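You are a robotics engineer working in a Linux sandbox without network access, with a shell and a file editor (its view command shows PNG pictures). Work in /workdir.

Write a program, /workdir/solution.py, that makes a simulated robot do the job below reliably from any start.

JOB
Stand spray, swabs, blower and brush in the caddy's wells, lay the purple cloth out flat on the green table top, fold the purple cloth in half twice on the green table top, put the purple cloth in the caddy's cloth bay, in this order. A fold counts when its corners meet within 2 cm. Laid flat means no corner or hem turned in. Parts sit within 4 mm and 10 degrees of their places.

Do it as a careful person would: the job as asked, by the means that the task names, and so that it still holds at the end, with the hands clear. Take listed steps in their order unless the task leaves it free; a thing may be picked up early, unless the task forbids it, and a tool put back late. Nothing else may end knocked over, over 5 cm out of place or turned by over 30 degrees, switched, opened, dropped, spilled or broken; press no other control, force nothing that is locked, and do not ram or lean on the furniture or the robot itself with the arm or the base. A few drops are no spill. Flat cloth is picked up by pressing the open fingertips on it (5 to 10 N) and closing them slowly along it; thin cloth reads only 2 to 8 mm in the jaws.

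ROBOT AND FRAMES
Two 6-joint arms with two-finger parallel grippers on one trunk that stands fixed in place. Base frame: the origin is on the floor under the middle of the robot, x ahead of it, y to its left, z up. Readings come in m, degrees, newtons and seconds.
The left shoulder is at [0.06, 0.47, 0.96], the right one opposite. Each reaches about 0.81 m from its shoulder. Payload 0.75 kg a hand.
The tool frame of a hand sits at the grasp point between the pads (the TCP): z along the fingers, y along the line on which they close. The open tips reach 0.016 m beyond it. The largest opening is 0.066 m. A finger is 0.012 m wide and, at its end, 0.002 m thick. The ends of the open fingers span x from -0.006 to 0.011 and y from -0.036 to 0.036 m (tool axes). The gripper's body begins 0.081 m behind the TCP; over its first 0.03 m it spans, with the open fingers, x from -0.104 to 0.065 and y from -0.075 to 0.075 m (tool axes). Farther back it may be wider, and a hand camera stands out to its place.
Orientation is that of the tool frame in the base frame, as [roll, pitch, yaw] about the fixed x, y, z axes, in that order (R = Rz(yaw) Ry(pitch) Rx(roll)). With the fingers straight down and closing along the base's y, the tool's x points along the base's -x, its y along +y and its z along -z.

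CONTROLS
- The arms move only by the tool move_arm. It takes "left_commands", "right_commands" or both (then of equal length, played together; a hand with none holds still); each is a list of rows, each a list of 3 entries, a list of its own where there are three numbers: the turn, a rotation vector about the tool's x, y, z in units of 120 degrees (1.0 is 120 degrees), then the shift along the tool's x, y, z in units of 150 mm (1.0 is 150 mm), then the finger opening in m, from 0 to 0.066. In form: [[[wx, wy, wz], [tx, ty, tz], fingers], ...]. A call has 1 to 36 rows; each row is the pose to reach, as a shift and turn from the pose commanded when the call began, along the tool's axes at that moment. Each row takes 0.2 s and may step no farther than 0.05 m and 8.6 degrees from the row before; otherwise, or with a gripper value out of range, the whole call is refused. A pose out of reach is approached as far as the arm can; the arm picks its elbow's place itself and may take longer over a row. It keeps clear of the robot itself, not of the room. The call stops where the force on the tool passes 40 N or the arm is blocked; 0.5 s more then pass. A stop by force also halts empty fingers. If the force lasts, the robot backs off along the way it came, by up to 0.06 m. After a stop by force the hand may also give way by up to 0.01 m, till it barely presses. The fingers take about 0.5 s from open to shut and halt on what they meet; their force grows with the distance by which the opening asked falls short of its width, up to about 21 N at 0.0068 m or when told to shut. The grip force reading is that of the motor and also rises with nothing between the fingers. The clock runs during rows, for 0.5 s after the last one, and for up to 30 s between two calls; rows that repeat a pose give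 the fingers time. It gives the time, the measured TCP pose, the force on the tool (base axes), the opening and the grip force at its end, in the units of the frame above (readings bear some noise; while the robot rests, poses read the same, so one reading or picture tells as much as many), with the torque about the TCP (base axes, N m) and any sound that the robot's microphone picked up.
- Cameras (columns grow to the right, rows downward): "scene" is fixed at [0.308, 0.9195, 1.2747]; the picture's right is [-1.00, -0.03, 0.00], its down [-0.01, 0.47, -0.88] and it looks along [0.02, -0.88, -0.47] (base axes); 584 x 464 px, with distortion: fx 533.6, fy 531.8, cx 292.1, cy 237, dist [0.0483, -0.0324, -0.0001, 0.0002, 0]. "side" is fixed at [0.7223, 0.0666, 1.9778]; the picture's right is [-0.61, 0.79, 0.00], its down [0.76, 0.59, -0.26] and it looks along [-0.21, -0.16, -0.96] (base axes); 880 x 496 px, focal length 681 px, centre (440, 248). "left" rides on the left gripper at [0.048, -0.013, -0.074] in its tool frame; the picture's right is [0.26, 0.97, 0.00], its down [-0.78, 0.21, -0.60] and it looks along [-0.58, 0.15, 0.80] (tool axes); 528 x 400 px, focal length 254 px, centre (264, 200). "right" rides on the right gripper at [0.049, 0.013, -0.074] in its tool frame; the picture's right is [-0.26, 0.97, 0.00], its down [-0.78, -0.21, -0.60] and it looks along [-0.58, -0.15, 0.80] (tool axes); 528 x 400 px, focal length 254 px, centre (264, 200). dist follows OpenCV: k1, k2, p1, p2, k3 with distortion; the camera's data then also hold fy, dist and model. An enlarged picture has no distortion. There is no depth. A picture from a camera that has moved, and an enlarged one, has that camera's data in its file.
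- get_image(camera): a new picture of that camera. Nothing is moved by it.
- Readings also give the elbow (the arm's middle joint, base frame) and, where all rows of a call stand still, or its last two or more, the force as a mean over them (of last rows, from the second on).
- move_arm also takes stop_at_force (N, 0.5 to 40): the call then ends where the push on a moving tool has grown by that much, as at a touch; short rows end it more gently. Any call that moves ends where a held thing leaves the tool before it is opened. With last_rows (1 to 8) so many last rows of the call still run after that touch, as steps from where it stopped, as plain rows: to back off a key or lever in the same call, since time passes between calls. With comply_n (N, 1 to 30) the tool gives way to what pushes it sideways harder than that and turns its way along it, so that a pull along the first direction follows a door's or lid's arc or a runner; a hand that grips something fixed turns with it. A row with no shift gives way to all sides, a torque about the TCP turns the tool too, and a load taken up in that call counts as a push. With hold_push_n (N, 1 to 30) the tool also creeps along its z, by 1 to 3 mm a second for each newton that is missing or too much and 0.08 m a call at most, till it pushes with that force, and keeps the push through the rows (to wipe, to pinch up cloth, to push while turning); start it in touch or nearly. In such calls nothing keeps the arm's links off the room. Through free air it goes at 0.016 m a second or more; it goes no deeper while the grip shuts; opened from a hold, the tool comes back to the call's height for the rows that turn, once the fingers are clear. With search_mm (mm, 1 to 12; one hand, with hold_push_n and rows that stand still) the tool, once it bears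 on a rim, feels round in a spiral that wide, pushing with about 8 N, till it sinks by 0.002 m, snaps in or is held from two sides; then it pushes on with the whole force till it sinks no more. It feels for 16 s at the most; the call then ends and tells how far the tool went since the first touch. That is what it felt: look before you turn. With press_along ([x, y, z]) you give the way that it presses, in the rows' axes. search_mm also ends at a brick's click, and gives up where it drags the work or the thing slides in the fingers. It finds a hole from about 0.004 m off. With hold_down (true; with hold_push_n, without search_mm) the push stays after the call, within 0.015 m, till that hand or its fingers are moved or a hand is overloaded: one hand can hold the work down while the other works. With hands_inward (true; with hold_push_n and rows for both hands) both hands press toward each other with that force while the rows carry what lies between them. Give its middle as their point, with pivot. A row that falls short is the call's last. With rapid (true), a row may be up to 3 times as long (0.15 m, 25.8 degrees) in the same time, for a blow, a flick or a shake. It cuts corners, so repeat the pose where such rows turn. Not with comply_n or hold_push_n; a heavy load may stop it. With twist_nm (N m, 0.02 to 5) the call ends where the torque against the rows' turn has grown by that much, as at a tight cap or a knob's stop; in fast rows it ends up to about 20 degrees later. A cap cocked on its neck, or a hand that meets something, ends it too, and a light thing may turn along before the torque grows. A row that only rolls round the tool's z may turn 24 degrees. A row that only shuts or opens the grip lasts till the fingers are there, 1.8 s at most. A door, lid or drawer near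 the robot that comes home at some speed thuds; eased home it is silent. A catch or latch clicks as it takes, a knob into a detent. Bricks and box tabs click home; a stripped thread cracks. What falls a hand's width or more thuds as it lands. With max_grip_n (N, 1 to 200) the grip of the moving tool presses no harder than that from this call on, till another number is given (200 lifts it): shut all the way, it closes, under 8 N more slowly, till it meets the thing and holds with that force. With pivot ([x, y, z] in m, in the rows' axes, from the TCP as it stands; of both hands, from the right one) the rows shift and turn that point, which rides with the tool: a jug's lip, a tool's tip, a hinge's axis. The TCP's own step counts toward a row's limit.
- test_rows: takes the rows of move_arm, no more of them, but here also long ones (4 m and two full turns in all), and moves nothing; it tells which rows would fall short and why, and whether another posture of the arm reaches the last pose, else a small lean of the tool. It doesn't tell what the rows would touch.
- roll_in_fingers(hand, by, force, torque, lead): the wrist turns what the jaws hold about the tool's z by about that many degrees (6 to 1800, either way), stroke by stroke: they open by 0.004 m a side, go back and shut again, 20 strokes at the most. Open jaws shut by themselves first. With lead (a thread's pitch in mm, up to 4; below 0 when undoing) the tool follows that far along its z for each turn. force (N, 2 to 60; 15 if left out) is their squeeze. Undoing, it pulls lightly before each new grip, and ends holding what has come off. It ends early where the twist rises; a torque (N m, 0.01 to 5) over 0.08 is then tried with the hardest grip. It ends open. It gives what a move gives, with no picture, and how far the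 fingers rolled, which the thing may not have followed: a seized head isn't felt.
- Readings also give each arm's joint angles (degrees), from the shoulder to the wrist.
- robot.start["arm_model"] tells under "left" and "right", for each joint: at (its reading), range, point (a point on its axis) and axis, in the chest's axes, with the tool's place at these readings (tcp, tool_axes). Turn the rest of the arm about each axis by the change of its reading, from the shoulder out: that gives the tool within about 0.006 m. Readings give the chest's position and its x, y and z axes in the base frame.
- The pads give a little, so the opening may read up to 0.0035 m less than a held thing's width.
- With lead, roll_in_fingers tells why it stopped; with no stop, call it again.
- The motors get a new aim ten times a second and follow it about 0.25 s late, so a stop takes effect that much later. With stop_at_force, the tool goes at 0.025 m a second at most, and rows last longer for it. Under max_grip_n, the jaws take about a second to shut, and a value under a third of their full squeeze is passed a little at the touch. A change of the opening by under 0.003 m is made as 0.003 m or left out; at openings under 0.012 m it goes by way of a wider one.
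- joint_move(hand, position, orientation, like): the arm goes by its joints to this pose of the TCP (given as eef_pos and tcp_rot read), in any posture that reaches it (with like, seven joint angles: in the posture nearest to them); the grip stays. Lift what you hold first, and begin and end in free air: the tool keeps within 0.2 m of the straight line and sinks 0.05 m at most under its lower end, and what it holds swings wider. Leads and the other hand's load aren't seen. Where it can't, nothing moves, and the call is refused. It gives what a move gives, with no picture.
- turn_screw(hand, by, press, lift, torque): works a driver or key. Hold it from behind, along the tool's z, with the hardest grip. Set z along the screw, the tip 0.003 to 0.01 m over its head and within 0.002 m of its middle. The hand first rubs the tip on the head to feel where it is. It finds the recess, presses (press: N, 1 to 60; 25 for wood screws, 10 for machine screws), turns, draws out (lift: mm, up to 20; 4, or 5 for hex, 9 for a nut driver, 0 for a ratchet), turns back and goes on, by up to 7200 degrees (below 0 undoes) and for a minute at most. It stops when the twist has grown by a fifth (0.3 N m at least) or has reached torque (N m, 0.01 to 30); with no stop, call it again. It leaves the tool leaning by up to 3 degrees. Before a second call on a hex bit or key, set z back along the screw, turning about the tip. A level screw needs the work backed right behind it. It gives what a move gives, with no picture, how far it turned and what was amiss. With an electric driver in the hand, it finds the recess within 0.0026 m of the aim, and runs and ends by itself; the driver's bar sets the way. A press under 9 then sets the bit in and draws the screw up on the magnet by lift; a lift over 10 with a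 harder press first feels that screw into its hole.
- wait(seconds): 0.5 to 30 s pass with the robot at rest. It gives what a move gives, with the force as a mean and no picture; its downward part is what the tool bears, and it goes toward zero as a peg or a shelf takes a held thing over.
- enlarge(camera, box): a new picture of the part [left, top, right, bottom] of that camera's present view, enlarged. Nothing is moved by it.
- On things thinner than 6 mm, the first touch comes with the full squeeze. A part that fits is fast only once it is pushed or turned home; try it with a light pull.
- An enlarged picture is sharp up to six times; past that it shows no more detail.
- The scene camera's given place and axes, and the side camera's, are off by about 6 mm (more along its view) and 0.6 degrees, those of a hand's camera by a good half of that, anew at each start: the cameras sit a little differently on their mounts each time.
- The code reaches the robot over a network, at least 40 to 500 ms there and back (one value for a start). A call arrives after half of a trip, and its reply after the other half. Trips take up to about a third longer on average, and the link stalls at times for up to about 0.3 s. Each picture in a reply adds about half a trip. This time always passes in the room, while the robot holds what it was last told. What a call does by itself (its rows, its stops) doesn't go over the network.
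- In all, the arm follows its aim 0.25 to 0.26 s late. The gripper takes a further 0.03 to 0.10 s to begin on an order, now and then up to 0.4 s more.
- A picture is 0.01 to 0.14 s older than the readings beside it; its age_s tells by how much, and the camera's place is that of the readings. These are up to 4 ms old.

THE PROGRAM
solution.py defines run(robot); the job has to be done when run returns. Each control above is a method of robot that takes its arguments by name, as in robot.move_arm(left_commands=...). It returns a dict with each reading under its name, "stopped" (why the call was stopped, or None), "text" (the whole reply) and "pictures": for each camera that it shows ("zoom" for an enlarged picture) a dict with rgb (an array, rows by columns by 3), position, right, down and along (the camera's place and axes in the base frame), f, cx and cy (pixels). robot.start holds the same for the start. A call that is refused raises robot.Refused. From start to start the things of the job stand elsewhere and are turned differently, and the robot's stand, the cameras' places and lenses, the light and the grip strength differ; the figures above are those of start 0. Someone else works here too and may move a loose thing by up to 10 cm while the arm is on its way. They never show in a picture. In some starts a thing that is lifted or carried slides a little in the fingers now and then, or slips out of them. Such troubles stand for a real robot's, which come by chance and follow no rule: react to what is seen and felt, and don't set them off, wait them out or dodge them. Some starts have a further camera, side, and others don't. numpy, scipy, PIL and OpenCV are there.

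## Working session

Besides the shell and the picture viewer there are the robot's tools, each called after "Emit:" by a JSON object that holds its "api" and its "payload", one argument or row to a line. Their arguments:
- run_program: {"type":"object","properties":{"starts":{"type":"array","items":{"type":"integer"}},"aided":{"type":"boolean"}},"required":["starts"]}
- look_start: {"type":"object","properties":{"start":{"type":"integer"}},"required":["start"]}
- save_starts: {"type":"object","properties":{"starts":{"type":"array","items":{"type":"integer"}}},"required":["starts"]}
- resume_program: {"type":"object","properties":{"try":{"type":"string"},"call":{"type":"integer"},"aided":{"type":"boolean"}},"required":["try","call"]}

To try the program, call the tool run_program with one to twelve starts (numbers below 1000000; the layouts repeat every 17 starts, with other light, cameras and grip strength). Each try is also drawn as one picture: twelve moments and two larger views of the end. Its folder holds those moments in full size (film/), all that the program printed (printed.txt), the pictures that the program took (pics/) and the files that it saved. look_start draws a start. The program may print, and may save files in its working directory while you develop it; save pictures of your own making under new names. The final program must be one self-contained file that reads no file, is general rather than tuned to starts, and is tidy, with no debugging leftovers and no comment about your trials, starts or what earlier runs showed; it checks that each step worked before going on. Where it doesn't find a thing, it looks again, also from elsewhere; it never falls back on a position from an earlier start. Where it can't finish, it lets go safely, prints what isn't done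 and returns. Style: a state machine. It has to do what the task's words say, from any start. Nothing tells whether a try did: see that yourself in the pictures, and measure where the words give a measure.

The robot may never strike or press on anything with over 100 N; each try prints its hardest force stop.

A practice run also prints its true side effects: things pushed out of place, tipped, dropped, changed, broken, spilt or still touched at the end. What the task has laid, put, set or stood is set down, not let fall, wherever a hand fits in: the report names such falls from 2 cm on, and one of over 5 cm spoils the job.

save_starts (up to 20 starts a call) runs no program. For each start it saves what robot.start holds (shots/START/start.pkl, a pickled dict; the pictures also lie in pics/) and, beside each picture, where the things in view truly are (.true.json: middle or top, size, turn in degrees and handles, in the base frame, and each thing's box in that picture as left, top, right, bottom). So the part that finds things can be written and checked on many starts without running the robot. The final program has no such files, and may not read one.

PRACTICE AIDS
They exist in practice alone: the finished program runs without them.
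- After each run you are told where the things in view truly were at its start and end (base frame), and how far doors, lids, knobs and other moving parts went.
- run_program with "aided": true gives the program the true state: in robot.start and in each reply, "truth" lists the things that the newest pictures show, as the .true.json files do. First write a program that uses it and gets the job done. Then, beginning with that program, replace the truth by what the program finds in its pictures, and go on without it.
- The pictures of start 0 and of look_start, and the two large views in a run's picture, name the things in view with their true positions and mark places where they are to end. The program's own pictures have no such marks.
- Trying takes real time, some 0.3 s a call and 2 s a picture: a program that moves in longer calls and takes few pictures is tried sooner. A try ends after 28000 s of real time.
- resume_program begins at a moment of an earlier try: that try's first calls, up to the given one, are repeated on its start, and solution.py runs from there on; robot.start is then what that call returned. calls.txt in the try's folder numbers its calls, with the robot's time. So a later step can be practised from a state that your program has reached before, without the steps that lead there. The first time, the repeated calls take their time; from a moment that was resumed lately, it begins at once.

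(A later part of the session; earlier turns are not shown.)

```bash
cd /workdir && cat src/b_caddy.py src/c_survey.py
```

```text
# ------------------------------------------------------------------ the caddy and the table

TABLE_Z = 0.74
FINGER_CORNERS = np.array([[0.008, -0.0333, 0.016], [0.008, 0.0333, 0.016]])


def rounded_outline(half_x, half_y, radius, step):
    """Points and outward normals of a rectangle with round corners."""
    points, normals = [], []
    for k, corner in enumerate([(1, 1), (-1, 1), (-1, -1), (1, -1)]):
        for angle in (15, 45, 75):
            normals.append(direction(90 * k + angle))
            points.append(np.multiply(corner, [half_x - radius, half_y - radius]) + radius * normals[-1])
    for side in (-1, 1):
        for y in np.arange(radius + 0.002 - half_y, half_y - radius, step):
            points.append([side * half_x, y])
            normals.append([side, 0])
        for x in np.arange(radius + 0.002 - half_x, half_x - radius, step):
            points.append([x, side * half_y])
            normals.append([0, side])
    return np.array(points), np.array(normals, float)


def top_view(views, masks, xs, ys, z):
    """The mean of the views' masks on a level grid, and how many views see each cell."""
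    grid = np.stack(np.broadcast_arrays(xs[None], ys[:, None], z), -1)
    total = seen = 0
    for view, mask in zip(views, masks):
        total = total + view.sample(mask * ~view.hidden, grid)
        seen = seen + view.sample(~view.hidden, grid)
    return total / np.maximum(seen, 0.5), seen


class Caddy:
    """The yellow tray. Its frame lies on the table under its middle, y toward the wells."""

    HALF = (0.105, 0.17)
    RIM_Z, INSERT_Z, FLOOR_Z = 0.026, 0.022, 0.004
    WALL, DIVIDER_Y, FILLET = 0.0042, 0.0425, 0.009
    WELL_Y = 0.1345
    WELLS = {"spray": (0.0759, 0.0181), "swabs": (0.0269, 0.0232),
             "blower": (-0.0289, 0.015), "brush": (-0.0788, 0.012)}
    BAY, BAY_HALF = (0.0, -0.064), 0.101

    def __init__(self, x, y, yaw):
        self.place = np.array([x, y, yaw])
        self.pose = Pose([x, y, TABLE_Z], turn(UP * yaw))

    def well(self, name, z=INSERT_Z):
        return self.pose.point([self.WELLS[name][0], self.WELL_Y, z])

    @classmethod
    def search(cls, views):
        """Finds the caddy roughly, anywhere before the robot."""
        cell = 0.005
        xs, ys = np.arange(-0.05, 1.1, cell), np.arange(-0.9, 0.9, cell)
        yellow = top_view(views, [is_yellow(v.rgb) for v in views], xs, ys, TABLE_Z + 0.02)[0]
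        green = top_view(views, [is_green(v.rgb) for v in views], xs, ys, TABLE_Z + 0.02)[0]
        span = np.arange(-45, 46) * cell
        a, b = np.meshgrid(span, span)
        best = (0.0, None)
        for yaw in np.radians(np.arange(0, 360, 4)):
            u, v = a * np.cos(yaw) + b * np.sin(yaw), b * np.cos(yaw) - a * np.sin(yaw)
            inside = (abs(u) < cls.HALF[0]) & (abs(v) < cls.HALF[1])
            around = (abs(u) < cls.HALF[0] + 0.03) & (abs(v) < cls.HALF[1] + 0.03)
            dark = (abs(u) < cls.HALF[0] - cls.WALL) & (v > cls.DIVIDER_Y) & (v < cls.HALF[1] - cls.WALL)
            score = (cv2.matchTemplate(yellow, np.float32(2 * (inside & ~dark) - 1 * around), cv2.TM_CCORR)
                     + cv2.matchTemplate(green, np.float32(1 * around - 2 * inside), cv2.TM_CCORR))
            j, i = np.unravel_index(score.argmax(), score.shape)
            if score[j, i] > best[0]:
                best = (score[j, i], (xs[i + 45], ys[j + 45], np.radians(wrap(np.degrees(yaw)))))
        return cls(*best[1]) if best[0] * cell ** 2 > 0.018 else None

    def outline(self, eye, wells):
        """Its edges as seen from `eye`, in its own frame: points, ways to the yellow side, weights."""
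        eye = self.pose.local(eye)
        step = 0.006 if eye[2] > 0.2 else 0.002
        p, n = rounded_outline(*self.HALF, 0.012, step)
        out = ((eye[:2] - p) * n).sum(1)
        foot, slant = out > 0, np.hypot(out, eye[2])
        inset = np.where(foot, self.FILLET * (1 - eye[2] / slant), 0)
        parts = [(np.c_[p - n * inset[:, None], np.where(foot, self.FILLET * (1 - out / slant), self.RIM_Z)],
                  -n, np.where(foot, 0.3, 1.0))]
        p, n = rounded_outline(self.HALF[0] - self.WALL, self.HALF[1] - self.WALL, 0.008, step)
        x = np.arange(-0.09, 0.091, step)
        beyond = p[:, 1] > self.DIVIDER_Y + 0.005
        p, n = np.r_[p[beyond], np.c_[x, 0 * x + self.DIVIDER_Y]], np.r_[n[beyond], np.c_[0 * x, 0 * x - 1]]
        wall_seen = ((eye[:2] - p) * n).sum(1) < 0
        parts.append((np.c_[p, np.where(wall_seen, self.INSERT_Z, self.RIM_Z)], n, np.full(len(p), 0.7)))
        n = direction(np.arange(0, 360, 3000 * step)).T
        for name in wells:
            x, radius = self.WELLS[name]
            parts.append((np.c_[[x, self.WELL_Y] + radius * n, np.full(len(n), self.INSERT_Z)], -n, np.ones(len(n))))
        return [np.concatenate(part) for part in zip(*parts)]

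    def sighting(self, view, reach, wells):
        """Finds the caddy's edges in a view. Returns a function of a view and a caddy: their misses."""
        f = view.rgb.astype(np.float32)
        feature = f[..., 0] - f[..., 2]
        if reach > 2:
            feature = 400 * np.clip(feature / (f.sum(2) + 5), -0.02, 0.26)
        local, way, weight = self.outline(view.pose.p, wells)
        way = np.c_[way, 0 * weight] @ self.pose.R.T
        probes = Probes(view, self.pose.point(local), np.cross(UP, way), way, reach)
        found, pixels = probes.edges(probes.slope(feature), 4)
        local, weight, pixels, normals = local[found], weight[found], pixels[found], probes.normals[found]
        return lambda v, caddy: weight * ((v.project(caddy.pose.point(local)) - pixels) * normals).sum(1)

    def align(self, view, wells, rough=True):
        """Moves the view's camera until the caddy's edges fit. Returns the view and the misses, or None."""
        view, x = view.nudged(self.rough_fit(view)) if rough else view, np.zeros(6)
        stages = [(14, 0.004), (9, 0.006), (5, 0.01), (3, 0.02), (1.5, 0.02)]
        for reach, slack in stages if rough else stages[1:]:
            misses = self.sighting(view.nudged(x), reach, wells)
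            if len(misses(view, self)) < 50:
                return None
            x = least_squares(lambda y: np.r_[misses(view.nudged(y), self), y[:3] / slack], x, loss="soft_l1",
                              f_scale=reach / 7, x_scale=0.01, max_nfev=25).x
        return (view.nudged(x), misses) if np.median(abs(misses(view.nudged(x), self))) < 0.4 else None

    def refit(self, view, wells):
        """The caddy shifted on the table until its edges fit the view, or None."""
        caddy, stiffness = self, np.array([100, 100, 60])
        for reach in (12, 7, 4, 2):
            misses = caddy.sighting(view, reach, wells)
            if len(misses(view, caddy)) < 25:
                return None
            caddy = Caddy(*least_squares(lambda x: np.r_[misses(view, Caddy(*x)), stiffness * (x - self.place)],
                                         caddy.place, loss="soft_l1", f_scale=reach / 6, x_scale=0.01).x)
        return caddy if np.median(abs(misses(view, caddy))) < 1.0 else None

    def rough_fit(self, view):
        """The shift and turn of the camera that bring the caddy's colours onto the caddy."""
        cell = 0.004
        u, v = np.meshgrid(np.arange(-58, 59) * cell, np.arange(-74, 75) * cell)
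        grid = np.stack([u, v, 0 * u + 0.02], -1)
        u, v = u[24:-24, 24:-24], v[24:-24, 24:-24]
        inside = (abs(u) < self.HALF[0]) & (abs(v) < self.HALF[1])
        dark = (abs(u) < self.HALF[0] - self.WALL) & (v > self.DIVIDER_Y) & (v < self.HALF[1] - self.WALL)
        colours = ((is_yellow(view.rgb), inside & ~dark), (is_green(view.rgb), ~inside))
        middle, best = self.pose.point([0, 0, 0.02]), (-np.inf, None)
        for yaw in range(-12, 13, 3):
            eye = view.placed(Pose(middle + spin(yaw) @ (view.pose.p - middle), spin(yaw) @ view.pose.R))
            score = sum(cv2.matchTemplate(eye.sample(mask, self.pose.point(grid)), np.float32(2 * pattern - 1),
                                          cv2.TM_CCORR) for mask, pattern in colours)
            j, i = np.unravel_index(score.argmax(), score.shape)
            if score[j, i] > best[0]:
                seen = self.pose.point([(i - 24) * cell, (j - 24) * cell, 0.02])
                aim = swing(seen - eye.pose.p, middle - eye.pose.p) @ spin(yaw)
                best = (score[j, i], np.r_[eye.pose.p - view.pose.p, rotvec_of(aim)])
        return best[1]


def finger_pixels(views):
    """Where the open fingers show: what stays dark in pictures taken from many places."""
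    brightest = np.percentile([cv2.GaussianBlur(v.rgb.max(2), (0, 0), 0.7) for v in views], 85, axis=0)
    dark = cv2.morphologyEx(np.uint8(brightest < 0.5 * np.median(brightest[:100])), cv2.MORPH_OPEN, np.ones((2, 2)))
    labels, count = ndimage.label(dark)
    sizes = ndimage.sum(dark, labels, np.arange(count + 1))
    return sizes[labels] > 2000


def finger_corners(arm, view, fingers):
    """The pixels of the two fingertips' nearer corners."""
    rows, columns = np.nonzero(fingers)
    pixels, corners = np.c_[columns, rows], []
    for corner in FINGER_CORNERS:
        nominal = view.placed(arm.mount).project(corner)
        near = pixels[np.linalg.norm(pixels - nominal, axis=1) < 45]
        inward = -np.sign(corner[1]) * (1.0 if corner[1] * arm.mount.p[1] > 0 else 0.5)
        corners.append(near[np.argmax(near @ [inward, -1])] if len(near) else nominal)
    return np.array(corners, float)


def calibrate(arms, caddy, sightings, corners):
    """Fits both arms' errors and the caddy's place to all sightings of the caddy and of the fingertips."""
    size = len(Arm.SPREAD)
    ends = {name: slice(3 + size * i, 3 + size * (i + 1)) for i, name in enumerate(arms)}

    def misses(x):
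        tray, parts = Caddy(*(caddy.place + 0.01 * x[:3])), [x[3:], 0.05 * x[:3]]
        for view, miss in sightings:
            errors = x[ends[view.arm.name]] * Arm.SPREAD
            e = miss(view.placed(view.arm.camera(view.q, view.read, errors)), tray)
            parts.append(0.8 * e / (1 + (e / 0.6) ** 2) ** 0.25)
        for name, (view, pixels) in corners.items():
            errors = x[ends[name]] * Arm.SPREAD
            mounted = view.placed(arms[name].mount @ Pose(errors[10:13], turn(errors[13:16])))
            parts.append((mounted.project(FINGER_CORNERS) - pixels).ravel() / 1.5)
        return np.concatenate(parts)

    x = np.concatenate([np.zeros(3)] + [arm.errors / Arm.SPREAD for arm in arms.values()])
    x = least_squares(misses, x, method="lm", max_nfev=25 * len(x)).x
    for name, arm in arms.items():
        arm.errors = x[ends[name]] * Arm.SPREAD
    return Caddy(*(caddy.place + 0.01 * x[:3]))


class Table:
    """The green top as a box in x and y; walls may stand at its edges."""

    def __init__(self, views, caddy):
        cell = 0.004
        xs, ys = np.arange(0.0, 1.2, cell), np.arange(-1.0, 0.8, cell)
        green = top_view(views, [is_green(v.rgb) for v in views], xs, ys, TABLE_Z)[0] > 0.45
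        labels, count = ndimage.label(ndimage.binary_opening(green, iterations=2))
        if not count:
            raise Trouble("the green table top was not found")
        green = labels == np.bincount(labels[labels > 0]).argmax()
        columns = np.nonzero(green.sum(0) > 0.3 * green.sum(0).max())[0]
        rows = np.nonzero(green.sum(1) > 0.3 * green.sum(1).max())[0]
        self.low = np.array([xs[columns[0]], ys[rows[0]]])
        self.high = np.array([xs[columns[-1]], ys[rows[-1]]])

    def inset(self, points):
        """How far inside the edges the points lie."""
        xy = np.asarray(points)[..., :2]
        return np.minimum(xy - self.low, self.high - xy).min(-1)
# ------------------------------------------------------------------ getting to know the place

# points on the outside of a gripper, tool frame
HAND_BODY = np.array([[x, y, z] for x, y, z in
                      [(0.065, 0.0, -0.075), (0.03, 0.075, -0.081), (0.03, -0.075, -0.081), (-0.04, 0.075, -0.081),
                       (-0.04, -0.075, -0.081), (-0.104, 0.03, -0.081), (-0.104, -0.03, -0.081),
                       (-0.14, 0.03, -0.14), (-0.14, -0.03, -0.14), (-0.11, 0.0, -0.2), (0.04, 0.0, -0.14),
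                       (0.04, 0.0, -0.2)]])


@functools.lru_cache(64)
def hand_skin(opening):
    """Points all over the fingers and the lower side of a gripper, tool frame."""
    back = np.linspace(0, 0.097, 9)
    fingers = [np.c_[x, side * y, 0.016 - back] for side in (-1, 1)
               for x in (-0.006 - 0.15 * back, 0.011 + 0.15 * back)
               for y in (opening / 2 + 0 * back, opening / 2 + 0.003 + 0.36 * back)]
    rail = [(x, y, -0.081) for x in np.linspace(-0.04, 0.03, 5) for y in np.linspace(-0.075, 0.075, 11)]
    bracket = [(x, y, -0.081) for x in np.linspace(-0.104, -0.055, 4) for y in np.linspace(-0.03, 0.03, 5)]
    camera = [(x, y, -0.068) for x in (0.04, 0.055, 0.068) for y in np.linspace(-0.036, 0.036, 5)]
    return np.concatenate(fingers + [rail, bracket, camera, HAND_BODY])


class Site:
    """What is known of the place, and the free moves within it."""

    SAFE_Z = TABLE_Z + 0.19
    STAND_X, STAND_Z = 0.18, 0.833      # the front and the top of the plate that the arms stand on

    def __init__(self, rig):
        self.rig, self.arms = rig, rig.arms
        self.caddy = self.table = None
        self.plain = {hand: View(rig.start["pictures"][hand]) for hand in HANDS}
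        self.fingers = {}
        self.views = []
        self.things = {}
        self.balance = {hand: np.ones(3, np.float32) for hand in HANDS}

    def look(self, hand, around=None):
        """A picture from the hand, enlarged to the given points if there are any."""
        arm = self.arms[hand]
        box = None
        if around is not None:
            pixels = self.plain[hand].placed(arm.camera(arm.q, arm.read @ arm.mount)).project(around)
            size = np.array(self.plain[hand].rgb.shape[1::-1])
            half = np.clip((np.ptp(pixels, axis=0) / size).max(), 0.2, 1.0) * size / 2
            middle = np.clip((pixels.min(0) + pixels.max(0)) / 2, half, size - half)
            box = np.r_[middle - half, middle + half]
        view = self.rig.look(hand, box)
        view.balance = self.balance[hand]
        if hand in self.fingers:
            fingers = np.uint8(self.fingers[hand])
            if view.width < OPEN - 0.003:
                cv2.fillConvexPoly(fingers, cv2.convexHull(cv2.findNonZero(fingers)), 1)
            scale = view.f / self.plain[hand].f
            shift = view.centre - scale * self.plain[hand].centre
            view.hidden = cv2.warpAffine(fingers, np.c_[scale * np.eye(2), shift],
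                                         view.rgb.shape[1::-1], flags=cv2.INTER_NEAREST) > 0
        return view

    def clear_of_walls(self, pose, gap=0.015):
        body = pose.point(HAND_BODY)
        if self.table is None:
            return body[:, 0].max() < self.caddy.pose.p[0] + 0.22
        return body[:, 0].max() < self.table.high[0] - gap and body[:, 1].min() > self.table.low[1] + gap

    def clear_of_stand(self, pose, gap=0.01):
        body = pose.point(hand_skin(OPEN))
        return bool(np.all((body[:, 0] > self.STAND_X + gap) | (body[:, 2] > self.STAND_Z + gap)))

    def allows(self, hand, *poses):
        return all(self.clear_of_walls(p) and self.clear_of_stand(p) and self.arms[hand].reaches(p) for p in poses)

    def room(self, points, but=None):
        """How far the points keep from the caddy and from the things."""
        local = self.caddy.pose.local(points)
        tray = np.linalg.norm(np.maximum(abs(local) - [*Caddy.HALF, Caddy.INSERT_Z], 0), axis=1).min()
        return min([tray] + [thing.gap(points) for name, thing in self.things.items() if name != but])

    def move(self, hand, *poses, **options):
        stopped = self.rig.go(hand, *poses, **options)
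        if stopped:
            raise Trouble(f"the {hand} hand was stopped on its way ({stopped})")
        arm = self.arms[hand]
        if norm(arm.read.p - arm.aim.p) > 0.035:
            arm.aim = arm.read
            raise Trouble(f"the {hand} hand did not get where it was sent")

    def travel(self, hand, pose, opening=None, height=SAFE_Z, step=0.045):
        """Goes to the pose, by way of a safe height."""
        arm, here = self.arms[hand], self.rig.aimed(hand)
        way = []
        if norm(here.tip[:2] - pose.tip[:2]) > 0.03:
            for end in (here, pose):
                if end.tip[2] < height - 0.01:
                    way.append(arm.drawn_in(end.shifted(UP * (height - end.tip[2]))))
        self.move(hand, *way, pose, opening=opening, step=step)

    def park(self, hand):
        tip = [0.33, 0.44 * np.sign(self.arms[hand].shoulder[1]), TABLE_Z + 0.3]
        if norm(self.arms[hand].pose.tip - tip) > 0.03:
            self.travel(hand, tip_pose(tip, hand_axes(0)), opening=OPEN)

    def use(self, hand):
        """Gets the other hand out of this one's way."""
        self.park("left" if hand == "right" else "right")

    def viewpoint(self, hand, target, yaw, lean, distance):
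        """A pose from which the hand's camera shows the target beyond the fingertips."""
        axes = hand_axes(yaw, lean)
        line = unit([-0.3, 0.0, 1.0])
        return Pose(target - axes @ (self.arms[hand].mount.p + distance * line), axes)

    def survey(self):
        """Finds caddy and table, and learns from the caddy how far off the arms' readings are."""
        self.caddy = self.find_caddy()
        sightings, corners = [], {}
        for hand in HANDS:
            self.use(hand)
            views = []
            for pose in self.caddy_viewpoints(hand):
                self.travel(hand, pose)
                views.append(self.look(hand))
            fingers = finger_pixels(views)
            self.fingers[hand] = ndimage.binary_dilation(fingers, iterations=3)
            corners[hand] = (views[0], finger_corners(self.arms[hand], views[0], fingers))
            green = np.median(np.concatenate([view.rgb[is_green(view.rgb)] for view in views]), axis=0)
            self.balance[hand] = np.float32(TABLE_TINT / green)
            for view in views:
                view.hidden, view.balance = self.fingers[hand], self.balance[hand]
            if hand == "left":
                self.caddy = Caddy.search(views) or self.caddy
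            fits = [fit for fit in (self.caddy.align(v, Caddy.WELLS) for v in views) if fit]
            if len(fits) < 4:
                raise Trouble(f"the {hand} camera did not see the caddy well")
            sightings += fits
            self.views += views
        self.caddy = calibrate(self.arms, self.caddy, sightings, corners)
        self.refresh_views()
        fits = [fit for fit in (self.caddy.align(v, Caddy.WELLS, rough=False) for v in self.views) if fit]
        self.caddy = calibrate(self.arms, self.caddy, fits, corners)
        self.refresh_views()
        DEV.show("calib", len(sightings), len(fits), self.caddy.place)  # DEV
        DEV.show("calib miss", np.array([np.median(abs(m(v.placed(v.arm.camera(v.q, v.read)), self.caddy))) for v, m in fits]))  # DEV
        for tip, yaw in (([0.3, -0.25, 0.36], 10), ([0.3, -0.38, 0.36], -40)):
            self.travel("right", tip_pose(np.add(tip, UP * TABLE_Z), hand_axes(yaw)))
            self.views.append(self.look("right"))
        self.table = Table(self.views, self.caddy)
        [DEV.view("survey", v) for v in self.views]  # DEV
        DEV.show("table", self.table.low, self.table.high)  # DEV

    def refresh_views(self):
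        for view in self.views:
            view.pose = view.arm.camera(view.q, view.read)

    def find_caddy(self):
        caddy = Caddy.search(list(self.plain.values()))
        if caddy is None:
            for hand in HANDS:
                self.park(hand)
            height, width = self.rig.start["pictures"]["scene"]["rgb"].shape[:2]
            caddy = Caddy.search([self.rig.look("scene", (0, 0, width, height))])
        if caddy is None:
            raise Trouble("the caddy was not found")
        return caddy

    def caddy_viewpoints(self, hand):
        """Poses from which the hand sees the caddy, as different from each other as they can be."""
        arm, poses = self.arms[hand], []
        target = self.caddy.pose.p
        for swing in range(-80, 81, 20):
            for lean in (-15, 0, 15, 30, 45):
                for distance in (0.29, 0.35, 0.42, 0.5):
                    pose = self.viewpoint(hand, target, arm.bearing(target) + swing, lean, distance)
                    if (pose.tip[2] > self.SAFE_Z - 0.02 and pose.p[0] > 0.27 and abs(pose.p[1]) < 0.4
                            and pose.p[1] * np.sign(arm.shoulder[1]) > -0.12 and self.allows(hand, pose)):
                        poses.append(pose)
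        if len(poses) < 5:
            raise Trouble(f"the {hand} hand cannot get a view of the caddy")
        angles = np.array([arm.solve(pose) for pose in poses]) * [2, 2, 2, 1.5, 1.5, 0.7]
        chosen = [int(np.argmax(np.linalg.norm(angles - angles.mean(0), axis=1)))]
        while len(chosen) < min(8, len(poses)):
            chosen.append(int(np.linalg.norm(angles[:, None] - angles[chosen], axis=2).min(1).argmax()))
        return [poses[i] for i in sorted(chosen)]
```

```bash
cd /workdir && cat src/d_stock.py; cat exp/common.py exp/e14.py exp/i3.py; cat build.py; cat dev/show.sh
```

```text
# ------------------------------------------------------------------ standing the things in their wells

class Stocker:
    """Finds the four things, picks them up and seats them."""

    GRIP_Z, BACK_OFF = 0.046, 0.1
    SLANTS = ((15, 0.34), (25, 0.36), (0, 0.34), (35, 0.42), (-15, 0.34))
    PAD = np.array([0.002, 0.0, 0.0])

    def __init__(self, site):
        self.site, self.rig, self.arms, self.things = site, site.rig, site.arms, site.things
        self.seated = []
        self.hand = self.held = None    # the hand that holds a thing, and the thing in that hand's frame
        self.looks = 0                  # how many pictures agree on how it is held

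    # ---- looking

    def glance(self, target, asides=(0,)):
        """A slanting picture of a place on the table, by a hand that can get one; else None."""
        target = at(target, TABLE_Z + 0.03)
        for hand in [self.hand] if self.hand else HANDS if target[1] > -0.15 else HANDS[::-1]:
            for aside, (lean, distance) in itertools.product(asides, self.SLANTS):
                pose = self.site.viewpoint(hand, target, self.arms[hand].bearing(target) + aside, lean, distance)
                if pose.p[0] > 0.15 and self.site.allows(hand, pose):
                    self.site.use(hand)
                    self.site.travel(hand, pose, opening=None if self.hand else OPEN)
                    self.site.views.append(self.site.look(hand))
                    return self.site.views[-1]
        return None

    def notice(self, view):
        """Takes note of the loose things that stand in a picture. Returns their names."""
        names = []
        for name in SHAPES:
            if name not in self.seated:
                known = self.things.get(name)
                thing = Evidence(name, [view]).standing(self.site.table, known and known.foot)
                if thing and (known is None or known.tilt < 1):
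                    self.things[name] = thing
                    names.append(name)
        DEV.view("notice", view, caddy=self.site.caddy.place); DEV.things(self.site, names)  # DEV
        return names

    def lookouts(self):
        """Places to look at: first along the near edge, where most can be seen, then all over the table."""
        low, high = self.site.table.low, self.site.table.high
        ys = np.arange(high[1] - 0.1, low[1], -0.17)
        return ([(low[0] + 0.1, y) for y in ys[:4]] + [(low[0] + 0.28, y) for y in ys]
                + [(low[0] + 0.1, y) for y in ys[4:]] + [(low[0] + 0.04, y - 0.08) for y in ys[:4]])

    def take_stock(self):
        for place in self.lookouts():
            view = self.glance(place)
            if view:
                self.notice(view)
            if len(self.things) == len(SHAPES):
                return

    def seek(self, name, near=None):
        """Looks for a thing until it is found, standing or lying."""
        places = self.lookouts()
        if near is not None:
            places = [near[:2]] + sorted(places, key=lambda place: norm(near[:2] - place))
        self.things.pop(name, None)
        for place in places:
            view = self.glance(place)
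            if view is None:
                continue
            self.notice(view)
            guesses = list(filter(None, (self.things.pop(name, None), Evidence(name, [view]).lying(self.site.table))))
            if guesses:
                # from one side alone, a standing thing can look like a lying one
                view = self.glance(guesses[0].along(0.04), (60, -60, 40, -40, 20, -20, 0)) or view
                found = list(filter(None, map(Evidence(name, [view]).again, guesses)))
                DEV.view("seek", view, caddy=self.site.caddy.place); DEV.show("   seek", [(round(t.fit, 2), round(t.tilt)) for t in guesses], [(round(t.fit, 2), round(t.tilt)) for t in found])  # DEV
                if found:
                    self.things[name] = max(found, key=lambda thing: thing.fit + 0.15 * (thing.tilt < 1))
                    return self.things[name]
        raise Trouble(f"the {name} was not found")

    def feel_and_see(self):
        """Looks at the held thing. Returns it as it is now, and the picture."""
        if self.arms[self.hand].width < 0.003:
            raise Trouble(f"the {self.held.name} is not in the hand")
        view = self.site.look(self.hand)
        hidden, view.hidden = view.hidden, np.zeros_like(view.hidden)
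        found = Evidence(self.held.name, [view]).held(view.hand, self.held.moved(view.hand))
        if found.fit > 0.5 * Thing.SURE:
            now, ends = found.moved(view.hand.inverse()), np.array([0.0, 0.08])
            slid = np.linalg.norm(now.along(ends) - self.held.along(ends), axis=1).max() > 0.004
            self.looks = 1 if slid else self.looks + 1
            self.held = self.held.blended(now, 1 / min(self.looks, 4))
        thing = self.held.moved(view.hand)
        DEV.view("held", view, caddy=self.site.caddy.place, thing=(found.name, found.foot, found.axis))  # DEV
        DEV.show("   held", round(found.fit, 2), self.looks, (self.held.along(self.GRIP_Z) * 1e3).round(1), self.held.axis.round(3), view.width)  # DEV
        view.hidden = hidden | ndimage.binary_dilation(thing.mask(view), iterations=2)
        return thing, view

    def follow_caddy(self, view, guess=None):
        """Notes how the caddy has shifted, and the seated things with it. Returns whether it was seen."""
        view = copy.copy(view)
        for name in self.things:
            view.hidden = view.hidden | ndimage.binary_dilation(self.things[name].mask(view), iterations=3)
        caddy = (guess or self.site.caddy).refit(view, [name for name in SHAPES if name not in self.seated])
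        if caddy:
            self.site.caddy = caddy
            for name in self.seated:
                self.things[name] = Thing(name, caddy.well(name, Caddy.FLOOR_Z))
        return caddy is not None

    def find_caddy_again(self):
        was = self.site.caddy.pose.p
        for offset in ((0, 0.03), (-0.06, -0.06), (0, 0.12), (0.06, -0.1)):
            view = self.glance(was[:2] + offset)
            caddy = view and Caddy.search([view])
            if caddy and self.follow_caddy(view, caddy) and self.follow_caddy(view):
                DEV.show("   caddy again", self.site.caddy.place)  # DEV
                return
        raise Trouble("the caddy is not to be seen")

    # ---- planning

    def room(self, pose, opening, but=None):
        skin = pose.point(hand_skin(opening))
        return min(self.site.room(skin, but), skin[:, 2].min() - TABLE_Z + 0.005)

    def backed_off(self, pose, by=BACK_OFF):
        return pose.shifted(-by * pose.R[:, 2])

    def within_reach(self, hand, pose):
        return self.site.allows(hand, pose.shifted(-0.008 * UP), pose.shifted(0.07 * UP), self.backed_off(pose))

    def upright_at(self, hand, held, foot):
        """The best pose in which the hand has the held thing upright at `foot`, or None."""
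        opening, bearing, options = 2 * held.shape.r.max() + 0.01, self.arms[hand].bearing(foot), []
        for yaw in np.arange(-165, 166, 15):
            R = spin(bearing + yaw) @ swing(FINGERS_DOWN @ held.axis, UP) @ FINGERS_DOWN
            pose = Pose(foot - R @ held.foot, R)
            room = min(self.room(self.backed_off(pose, by).shifted(0.004 * UP), opening, held.name)
                       for by in (0, 0.03, 0.06))
            if room > 0.003:
                options.append(((yaw / 45) ** 2 + (max(0.014 - room, 0) / 0.004) ** 2, pose))
        options.sort(key=lambda option: option[0])
        return next((pose for _, pose in options if self.within_reach(hand, pose)), None)

    def grasps(self, hand, thing):
        """The grasps of a thing that the hand has room and reach for, the best first."""
        point, options = thing.along(self.GRIP_Z), []
        bearing = self.arms[hand].bearing(point)
        if thing.tilt < 45:
            ways = [(((lean - 10) / 20) ** 2 + (yaw / 60) ** 2, hand_axes(bearing + yaw, lean))
                    for lean in (0, 10, 20, 30, 38) for yaw in np.arange(-105, 106, 15)]
        else:
            foot = heading(-thing.axis)
            ways = [(((lean - 40) / 6) ** 2 + (wrap(yaw - bearing) / 90) ** 2, hand_axes(yaw, lean, foot))
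                    for lean in (46, 40, 34, 28, 15, 0, -15, -30) for yaw in (foot, foot + 180)]
        for cost, R in ways:
            pose = Pose(point - R @ self.PAD, R)
            too_low = TABLE_Z + 0.005 - pose.point(hand_skin(OPEN))[:, 2].min()
            pose = self.backed_off(pose, max(too_low, 0) / -R[2, 2])
            room = min(self.room(self.backed_off(pose, by), OPEN, thing.name) for by in (0, 0.03, 0.06, 0.1))
            if room > 0.006 and too_low < 0.014:
                options.append((cost + (max(0.025 - room, 0) / 0.008) ** 2, pose))
        options.sort(key=lambda option: option[0])
        return (pose for _, pose in options if self.within_reach(hand, pose))

    def free_spots(self, name, near):
        """Bare places on the table that the left hand reaches with ease, the nearest first."""
        table, ring = self.site.table, np.r_[[[0, 0]], 0.045 * direction(np.arange(0, 360, 30)).T]
        xs, ys = (np.arange(low + 0.06, high - 0.06, 0.025) for low, high in zip(table.low, table.high))
        spots = np.array([(x, y) for x in xs for y in ys
                          if 0.3 < norm(self.arms["left"].shoulder[:2] - (x, y)) < 0.585])
        around = np.concatenate([spots[:, None] + ring, np.full((len(spots), len(ring), 1), TABLE_Z)], 2)
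        bare = np.max([view.sample(is_green(view.rgb) & ~view.hidden, around) for view in self.site.views], 0) > 0.5
        rooms = {i: self.site.room(at(spots[i], TABLE_Z + 0.02)[None], name) for i in np.nonzero(bare.all(1))[0]}
        order = sorted(rooms, key=lambda i: norm(spots[i] - near[:2]) + 6 * max(0.1 - rooms[i], 0))
        return [at(spots[i], TABLE_Z) for i in order if rooms[i] > 0.045]

    def fit_to_seat(self, hand, held):
        """The pose in which the thing, held like this, is in its well; None if it cannot be put in so."""
        if hand == "left" and -held.axis[2] > np.cos(np.radians(27)) and abs(held.along(self.GRIP_Z)[0]) < 0.024:
            return self.upright_at(hand, held, self.site.caddy.well(held.name, Caddy.FLOOR_Z))
        return None

    def fit_to_stand(self, hand, held, near):
        """The pose in which the thing, held like this, stands on a free spot; None if there is none."""
        if -held.axis[2] > np.cos(np.radians(64)):
            spots = [spot for spot in self.free_spots(held.name, near) if norm(spot - self.arms[hand].shoulder) < 0.78]
            return next(filter(None, (self.upright_at(hand, held, spot) for spot in spots[:24:2])), None)
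        return None

    def fit_to_lay(self, hand, held, near):
        """The pose in which the thing lies on a free spot, its foot away from the left shoulder; or None."""
        level = swing(FINGERS_DOWN @ held.axis, at(FINGERS_DOWN @ held.axis, 0)) @ FINGERS_DOWN
        for spot in self.free_spots(held.name, near)[:24]:
            R = spin(self.arms["left"].bearing(spot) - heading(-level @ held.axis)) @ level
            pose = Pose(spot + UP * held.shape.radii[6] - R @ held.along(self.GRIP_Z), R)
            if self.site.room(pose.point(held.skin()), held.name) > 0.03 and self.within_reach(hand, pose):
                return pose
        return None

    def plan_pick(self, thing):
        """A hand and a grasp: to seat the thing at once, else to stand it nearer, else to lay it better."""
        purposes = (self.fit_to_seat,
                    lambda hand, held: self.fit_to_stand(hand, held, thing.foot),
                    lambda hand, held: thing.tilt > 45 and self.fit_to_lay(hand, held, thing.foot))
        for purpose in purposes:
            for hand in HANDS:
                tried = set()
                for grasp in self.grasps(hand, thing):
                    held = thing.moved(grasp.inverse())
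                    if round(held.axis[0], 1) not in tried and purpose(hand, held):
                        return hand, grasp
                    tried.add(round(held.axis[0], 1))
        raise Trouble(f"no hand can take the {thing.name}")

    # ---- handling

    def pick(self, hand, name, grasp):
        """Takes a thing with the planned grasp. Returns False if it has meanwhile gone from there."""
        site, arm, thing = self.site, self.arms[hand], self.things[name]
        site.use(hand)
        site.travel(hand, self.backed_off(grasp), opening=OPEN)
        view = site.look(hand)
        self.notice(view)
        found = Evidence(name, [view]).again(thing)
        if found is None:
            return False
        grasp = grasp.shifted(at(found.along(self.GRIP_Z) - thing.along(self.GRIP_Z), 0))
        if min(self.room(self.backed_off(grasp, by), OPEN, name) for by in (0, 0.03, 0.06)) < 0.002:
            return False
        grip = grasp.local(found.along(self.GRIP_Z))
        arm.aim = arm.read
        site.move(hand, self.backed_off(grasp, 0.085), grasp, step=0.025)
        for corrections_left in (2, 1, 0):
            view = site.look(hand)
            found = Evidence(name, [view]).again(found)
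            DEV.view("around", view, caddy=self.site.caddy.place); DEV.show("   around", found and (round(found.fit, 2), (view.hand.local(found.along(self.GRIP_Z)) * 1e3).round(1)))  # DEV
            if found is None:
                site.move(hand, self.backed_off(grasp), step=0.025)
                return False
            miss = found.along(self.GRIP_Z) - view.hand.point(grip)
            if norm(miss) < 0.003 or not corrections_left:
                break
            aim = self.rig.aimed(hand).shifted(miss)
            site.move(hand, self.backed_off(aim, 0.025), aim, step=0.025)
        self.rig.set_fingers({hand: 0.0}, rows=3)
        held = found.moved(arm.pose.inverse())
        self.hand, self.held, self.looks = hand, Thing(name, held.foot * [1, 0, 1], held.axis * [1, 0, 1]), 1
        del self.things[name]
        self.feel_and_see()
        self.lift(0.025)
        return True

    def lift(self, height):
        """Raises the held thing until all of it is this high over the table, even if it slides meanwhile."""
        for _ in range(3):
            here = self.rig.aimed(self.hand)
            short = TABLE_Z + height - self.arms[self.hand].pose.point(self.held.skin())[:, 2].min()
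            if short < 0.008:
                return
            self.site.move(self.hand, self.arms[self.hand].drawn_in(here.shifted(UP * short)), step=0.02)
            self.feel_and_see()

    def carry(self, goal):
        """Brings the hand over a pose, with its load no higher than it has to be."""
        hand, arm = self.hand, self.arms[self.hand]
        skin = np.r_[hand_skin(arm.width), self.held.skin()]

        def raised(pose, height):
            lowest = pose.point(self.held.skin())[:, 2].min()
            return arm.drawn_in(pose.shifted(UP * (TABLE_Z + height - lowest)))

        for height in (0.03, 0.06, 0.09, 0.14):
            ends = raised(self.rig.aimed(hand), height), raised(goal, height)
            swept = [arm.between(*ends, share).point(skin) for share in np.linspace(0, 1, 25)]
            if min(min(self.site.room(points), points[:, 2].min() - TABLE_Z) for points in swept) > 0.02:
                break
        self.lift(height)
        self.site.move(hand, raised(goal, height), step=0.03)

    def aim_at(self, thing, foot):
        """Brings the held thing upright to `foot`; the last bit is always the same way down, against play."""
        upright = swing(thing.axis, UP) if thing.tilt > 1.5 else np.eye(3)
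        here = self.rig.aimed(self.hand)
        pose = Pose(foot - upright @ thing.foot, upright) @ here
        way = [pose.shifted(by) for by in (0.02 * UP + 0.004 * pose.R[:, 1], 0.016 * UP, 0 * UP)]
        if thing.foot[2] < foot[2] + 0.004:
            way.insert(0, here.shifted(0.012 * UP))
        self.site.move(self.hand, *way, step=0.012)

    def press_down(self, depth):
        """Lets the hand sink by so much, or until it bears on something. Returns how far it sank."""
        arm = self.arms[self.hand]
        top = arm.pose.p[2]
        for _ in range(4):
            was = arm.pose.p[2]
            self.rig.send({self.hand: [(arm.aim, 0.0)] * 14}, hold_push_n=3, press_along=(-UP @ arm.aim.R).tolist())
            if top - arm.pose.p[2] > depth or was - arm.pose.p[2] < 0.006:
                break
        return top - arm.pose.p[2]

    def seat(self):
        """Lowers the held thing into its well, watching both. Returns False if it has to be brought anew."""
        name, unseen, misses, aims = self.held.name, 0, 0, 0
        while misses < 5:
            thing, view = self.feel_and_see()
            unseen = 0 if self.follow_caddy(view) else unseen + 1
            well = self.site.caddy.well(name)
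            aim = well + (0, 1.5, -1.5, 3, -3)[misses] * 0.001 * unit(at(well - view.pose.p, 0))
            miss, height = norm((thing.foot - aim)[:2]), thing.foot[2] - well[2]
            DEV.show("   seat", unseen, ((thing.foot - well) * 1e3).round(1), round(thing.tilt, 1), DEV.offset(name))  # DEV
            if unseen > 1 or thing.tilt > 12 or aims > 12:
                self.site.move(self.hand, self.rig.aimed(self.hand).shifted(0.04 * UP), step=0.02)
                if unseen:
                    self.find_caddy_again()
                return False
            if height < 0.009 and thing.tilt < 3 and miss < 0.0008 + 0.00015 * aims:
                sank = self.press_down(height + 0.016)
                DEV.show("   pressed", round(sank * 1e3, 1), round((height - sank) * 1e3, 1), DEV.offset(name))  # DEV
                if height - sank < -0.011:
                    return True
                misses, aims = misses + 1, 0
                self.site.move(self.hand, self.rig.aimed(self.hand).shifted((0.025 + sank) * UP), step=0.012)
            else:
                self.aim_at(thing, aim + 0.004 * UP)
                aims += 1
        return False

    def set_down(self, goal):
        """Puts the held thing on the table, the hand at about this pose."""
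        self.carry(goal)
        standing = abs((goal.R @ self.held.axis)[2]) > 0.8
        foot = goal.point(self.held.foot)
        for _ in range(3 if standing else 0):
            thing, _ = self.feel_and_see()
            if thing.tilt < 3 and thing.foot[2] < TABLE_Z + 0.012:
                break
            self.aim_at(thing, foot + 0.006 * UP)
        self.press_down(0.1)
        self.let_go()

    def let_go(self):
        hand, arm = self.hand, self.arms[self.hand]
        thing = self.held.moved(arm.pose)
        self.rig.set_fingers({hand: 2 * thing.shape.r.max() + 0.012}, rows=3)
        self.hand = self.held = None
        self.things[thing.name] = thing
        self.site.move(hand, arm.drawn_in(self.backed_off(self.rig.aimed(hand), 0.115)), step=0.025)
        self.rig.set_fingers({hand: OPEN})
        arm.aim = arm.read

    def is_seated(self, name, view):
        """Whether the picture shows the thing upright on the floor of its well."""
        self.follow_caddy(view)
        floor = self.site.caddy.well(name, Caddy.FLOOR_Z)
        thing = Evidence(name, [view]).upright([floor[:2]], floor[2])
        DEV.view("seated", view, caddy=self.site.caddy.place); DEV.show("   seated?", round(thing.fit, 2), ((thing.along(0.06) - floor - 0.06 * UP) * 1e3).round(1), round(thing.tilt, 1), DEV.offset(name))  # DEV
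        return thing.fit > 0.75 * Thing.SURE and norm((thing.foot - floor)[:2]) < 0.006
def tcorners(site): return DEV.mine(site,DEV.truth['purple cloth']['own_corners'])
def best_axes(site,hand,tips,inward=None,leans=(0,10,20,30,40,46),both=True):
    arm=site.arms[hand]; b=arm.bearing(tips[0])
    for lean in leans:
        yaws=[b] if inward is None else sorted([inward,inward+180][:1+both],key=lambda y:abs(wrap(y-b)))
        for yaw in yaws:
            for sg in (1,-1):
                R=hand_axes(yaw,lean*sg)
                if all(site.allows(hand,tip_pose(at(t,TABLE_Z-.005),R),tip_pose(at(t,TABLE_Z+.05),R)) for t in tips) and (R@(HAND_BODY-TIP).T)[2].min()>.012: return R
    raise Trouble('no axes')
def pinch(site,hand,xy,R,w=0.025,push=6,rows=2,tag=None,lift=.035):
    rig=site.rig; arm=site.arms[hand]
    above=tip_pose(at(xy,TABLE_Z+.05),R); site.travel(hand,above,opening=w,height=TABLE_Z+.12)
    low=tip_pose(at(xy,TABLE_Z+.008),R); rig.go(hand,low,step=.02); rig.settle(hand,low)
    r=rig.send({hand:[(arm.aim,w)]*5},hold_push_n=push,press_along=(-UP@arm.aim.R).tolist()); t0=arm.pose.tip
    if tag: DEV.save(tag+'_pre',rig.look(hand).rgb)
    r=rig.set_fingers({hand:0},rows=rows,hold_push_n=push,press_along=(-UP@arm.aim.R).tolist()); t1=arm.pose.tip
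    rig.go(hand,rig.aimed(hand).shifted(UP*lift),step=.02); arm.aim=arm.read
    print('pinch',hand,'off',((t0-low.tip)*1000).round(),((t1-low.tip)*1000).round(),((arm.pose.tip-low.tip)*1000).round(),arm.width,arm.squeeze,rig.reply['stopped'])
    if tag: DEV.save(tag+'_post',rig.look(hand).rgb)
    return arm.squeeze>10
def overhead(site,hand,target,offset,height):
    arm=site.arms[hand]; line=arm.mount.R@unit([0,.2,1])
    for h in np.arange(height,.25,-.04):
        eye=at(target[:2]+offset*h,TABLE_Z+h); look=unit(at(target,TABLE_Z)-eye)
        for sp in (150,120,90,-90,-120,-150,0):
            R=hand_axes(arm.bearing(eye)+sp); d=R@line
            R=turn(unit(np.cross(d,look))*np.arccos(d@look))@R; pose=Pose(eye-R@arm.mount.p,R)
            if site.allows(hand,pose): return pose
def scan(site,mid,tag='scan',half=.27):
    views=[]
    ring=np.array([at(mid[:2]+half*direction(a),TABLE_Z) for a in range(0,360,45)])
    for a in (180,300,60):
        pose=overhead(site,'right',mid,.27*direction(a)+[-.08,0],.5)
        site.travel('right',pose,opening=OPEN); views.append(site.look('right',ring)); 
    DEV.truth.update({t['name']:t for t in site.rig.robot.wait(seconds=.5).get('truth',[])})
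    for v in views: DEV.view(tag,v)
    fp=Footprint(views,mid,half); DEV.foot(tag,fp,site)
    T=tcorners(site)
    print(tag,'area %.2f'%(fp.area/.09),fp.whole,'open',DEV.truth['purple cloth']['lies_open'],T.round(3).tolist())
    for c in fp.corners:
        d=np.linalg.norm(T[:,:2]-c.tip,axis=1); c.true=d.argmin() if d.min()<.012 else None
        if c.quality>.1 or c.true is not None: print('    ',c.true,c.tip.round(3),'q%.2f a%.0f b%.1f c%.1f r%.1f u%.3f d%.1f'%(c.quality,c.angle,c.blunt*1e3,c.crooked*1e3,c.raised*1e3,c.uneven,d.min()*1e3))
    return fp
def find(site,fp,i):
    T=tcorners(site)[i,:2]; c=min(fp.corners,key=lambda c:norm(c.tip-T))
    if norm(c.tip-T)>.015: print('corner',i,'hidden'); return Corner(T,unit(fp.middle-T),90,0)
    return c
def pull(site,c,to,inward=None,high=.04,tag=None):
    g=c.inside(.027); R=best_axes(site,'right',[g],heading(c.inward))
    if not pinch(site,'right',g,R,tag=tag): site.rig.set_fingers({'right':OPEN}); return False
    inward=c.inward if inward is None else inward
    flip=wrap(lean_and_yaw(R)[1]-heading(c.inward)); e=np.array(to)+.027*inward
    R2=best_axes(site,'right',[e],heading(inward)+flip,both=False)
    site.rig.go('right',tip_pose(at((g*2+e)/3,TABLE_Z+high),R),tip_pose(at(e,TABLE_Z+.03),R2),tip_pose(at(e,TABLE_Z+.008),R2),step=.03)
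    site.rig.set_fingers({'right':.03}); site.rig.go('right',tip_pose(at(e,TABLE_Z+.08),R2))
    return True
def close(site,p,yaws,tag,lean=25,d=.17,hand='right',r=.05):
    for yaw in yaws:
        pose=site.viewpoint(hand,np.array(p),yaw,lean,d)
        if not site.allows(hand,pose): print('no view',yaw); continue
        site.travel(hand,pose,opening=OPEN,height=TABLE_Z+.1)
        ring=np.array([p+at(r*direction(a),z) for a in range(0,360,45) for z in (-.01,.02)])
        DEV.save(tag,site.look(hand,ring).rgb*1.3)
def run(robot):
    robot=Spy(robot); DEV.attach(robot); job=Job(robot)
    try: job.run(job.survey)
    except GiveUp as e: print('GIVEUP',e)
    print('END seated',job.stocker.seated,'call',DEV.calls,'t',DEV.time)
"""build.py [--final] [--state (embeds states/*.pkl)] [exp.py]: joins src/ into solution.py"""
import sys,glob,re,base64,zlib,pickle
a=sys.argv[1:]; final='--final' in a; state=None
if '--state' in a: state=base64.b64encode(zlib.compress(pickle.dumps([pickle.load(open(f,'rb')) for f in glob.glob('/workdir/states/*.pkl')]))).decode()
exp=[x for x in a if x.endswith('.py')]
parts=[open(f).read().rstrip()+'\n' for f in sorted(glob.glob('/workdir/src/[a-z]_*.py'))]
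s='\n\n'.join(parts)
if final: s=''.join(l for l in s.splitlines(True) if not l.rstrip().endswith('# DEV'))
else:
    s+='\n\nSTATE=%r\n'%state+open('/workdir/src/dev.py').read()
    for e in exp: s+='\n\n'+open(e).read()
open('/workdir/solution.py','w').write(s); compile(s,'solution.py','exec'); print('built',len(s.splitlines()),'lines')
#!/bin/bash
# show.sh run_dir cols scale [glob]
python3 /workdir/dev/mont.py /workdir/dev/m.png $2 $3 $(ls /workdir/runs/$1/${4:-d*}.png)
```

```bash
cd /workdir && ls runs/034_start3 dev && cat dev/heaps.py | head -40 && cat runs/034_start3/printed.txt | tail -20
```

```text
dev:
arm0.py
bundle.py
cad0.py
cal.pkl
explib.py
fing.py
fing2.py
fit0.py
fit1.py
fit2.py
heaps.py
it1.py
it2.py
it3.py
it4.py
it5.py
it6.py
it7.py
it8.py
lib.py
m.png
m2.png
m_scene.png
m_side.png
mont.py
prof.py
show.sh
t.py
truth.py
vs.py

runs/034_start3:
calls.txt
d000_iron.png
d001_iron.png
d002_scan.png
film
film.png
pics
printed.txt
solution.py
state.pkl
v001_scan.pkl
v002_scan.pkl
v003_scan.pkl
import json,sys,numpy as np,cv2,glob,os
ims=[]
for s in range(34):
    f=f'/workdir/shots/{s}/pics/000_side.png'
    if not os.path.exists(f): continue
    c=json.load(open(f[:-4]+'.json')); T=json.load(open(f[:-4]+'.true.json'))['things']
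    t=[x for x in T if x['name']=='purple cloth']
    if not t: continue
    t=t[0]; tb=[x for x in T if 'table' in x['name']][0]
    R=np.array([c[k] for k in('right','down','along')]); im=cv2.imread(f); m=np.array(t['centre'])
    g=np.linspace(.16,-.16,300); P=np.stack(np.broadcast_arrays(m[0]+g[:,None],m[1]+g[None],.745),-1)
    d=(P-c['position'])@R.T; q=(np.array([c['cx'],c['cy']])+c['f']*d[...,:2]/d[...,2:]).astype('f')
    o=cv2.remap(im,q[...,0],q[...,1],cv2.INTER_CUBIC); o=np.clip(o*1.4,0,255).astype('u1')
    for i,p in enumerate(t['own_corners']):
        cv2.putText(o,str(i),(int((m[1]+.16-p[1])/.32*300)-5,int((m[0]+.16-p[0])/.32*300)+5),0,.5,(0,255,255) if p[2]<.745 else (0,0,255),1)
    cv2.putText(o,'s%d near%.2f c(%.2f,%.2f)'%(s,tb['top'][0]-.2515,m[0],m[1]),(3,14),0,.45,(0,0,0),1); ims.append(o)
print(len(ims))
while len(ims)%6: ims.append(ims[0]*0)
cv2.imwrite('/workdir/dev/m.png',np.vstack([np.hstack(ims[i:i+6]) for i in range(0,min(len(ims),24),6)]))
  snap 0 iron [[0.295, -0.285, 0.747], [0.358, -0.031, 0.751], [0.615, 0.014, 0.741], [0.562, -0.253, 0.741]] 0.93 0.759 {}
  snap 1 iron [[0.293, -0.284, 0.746], [0.319, 0.007, 0.762], [0.615, 0.014, 0.741], [0.562, -0.253, 0.741]] 0.94 0.762 {}
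   scan d002 area 1.02  open 0.94 [[290, -281, 6], [318, 8, 24], [613, 16, 1], [559, -251, 1]]
Traceback (most recent call last):
  File "solution.py", line 2372, in run
    F.fold(A,B,S.plan_pinches(A,B))
    ~~~~~~^^^^^^^^^^^^^^^^^^^^^^^^^
  File "solution.py", line 1975, in fold
    yaws, span = self.spreader.hang(left, right, poses)
                 ~~~~~~~~~~~~~~~~~~^^^^^^^^^^^^^^^^^^^^
  File "solution.py", line 1907, in hang
    for hand, corner, pose in zip(HANDS, (left, right), poses):
                              ~~~^^^^^^^^^^^^^^^^^^^^^^^^^^^^^
TypeError: 'NoneType' object is not iterable
```

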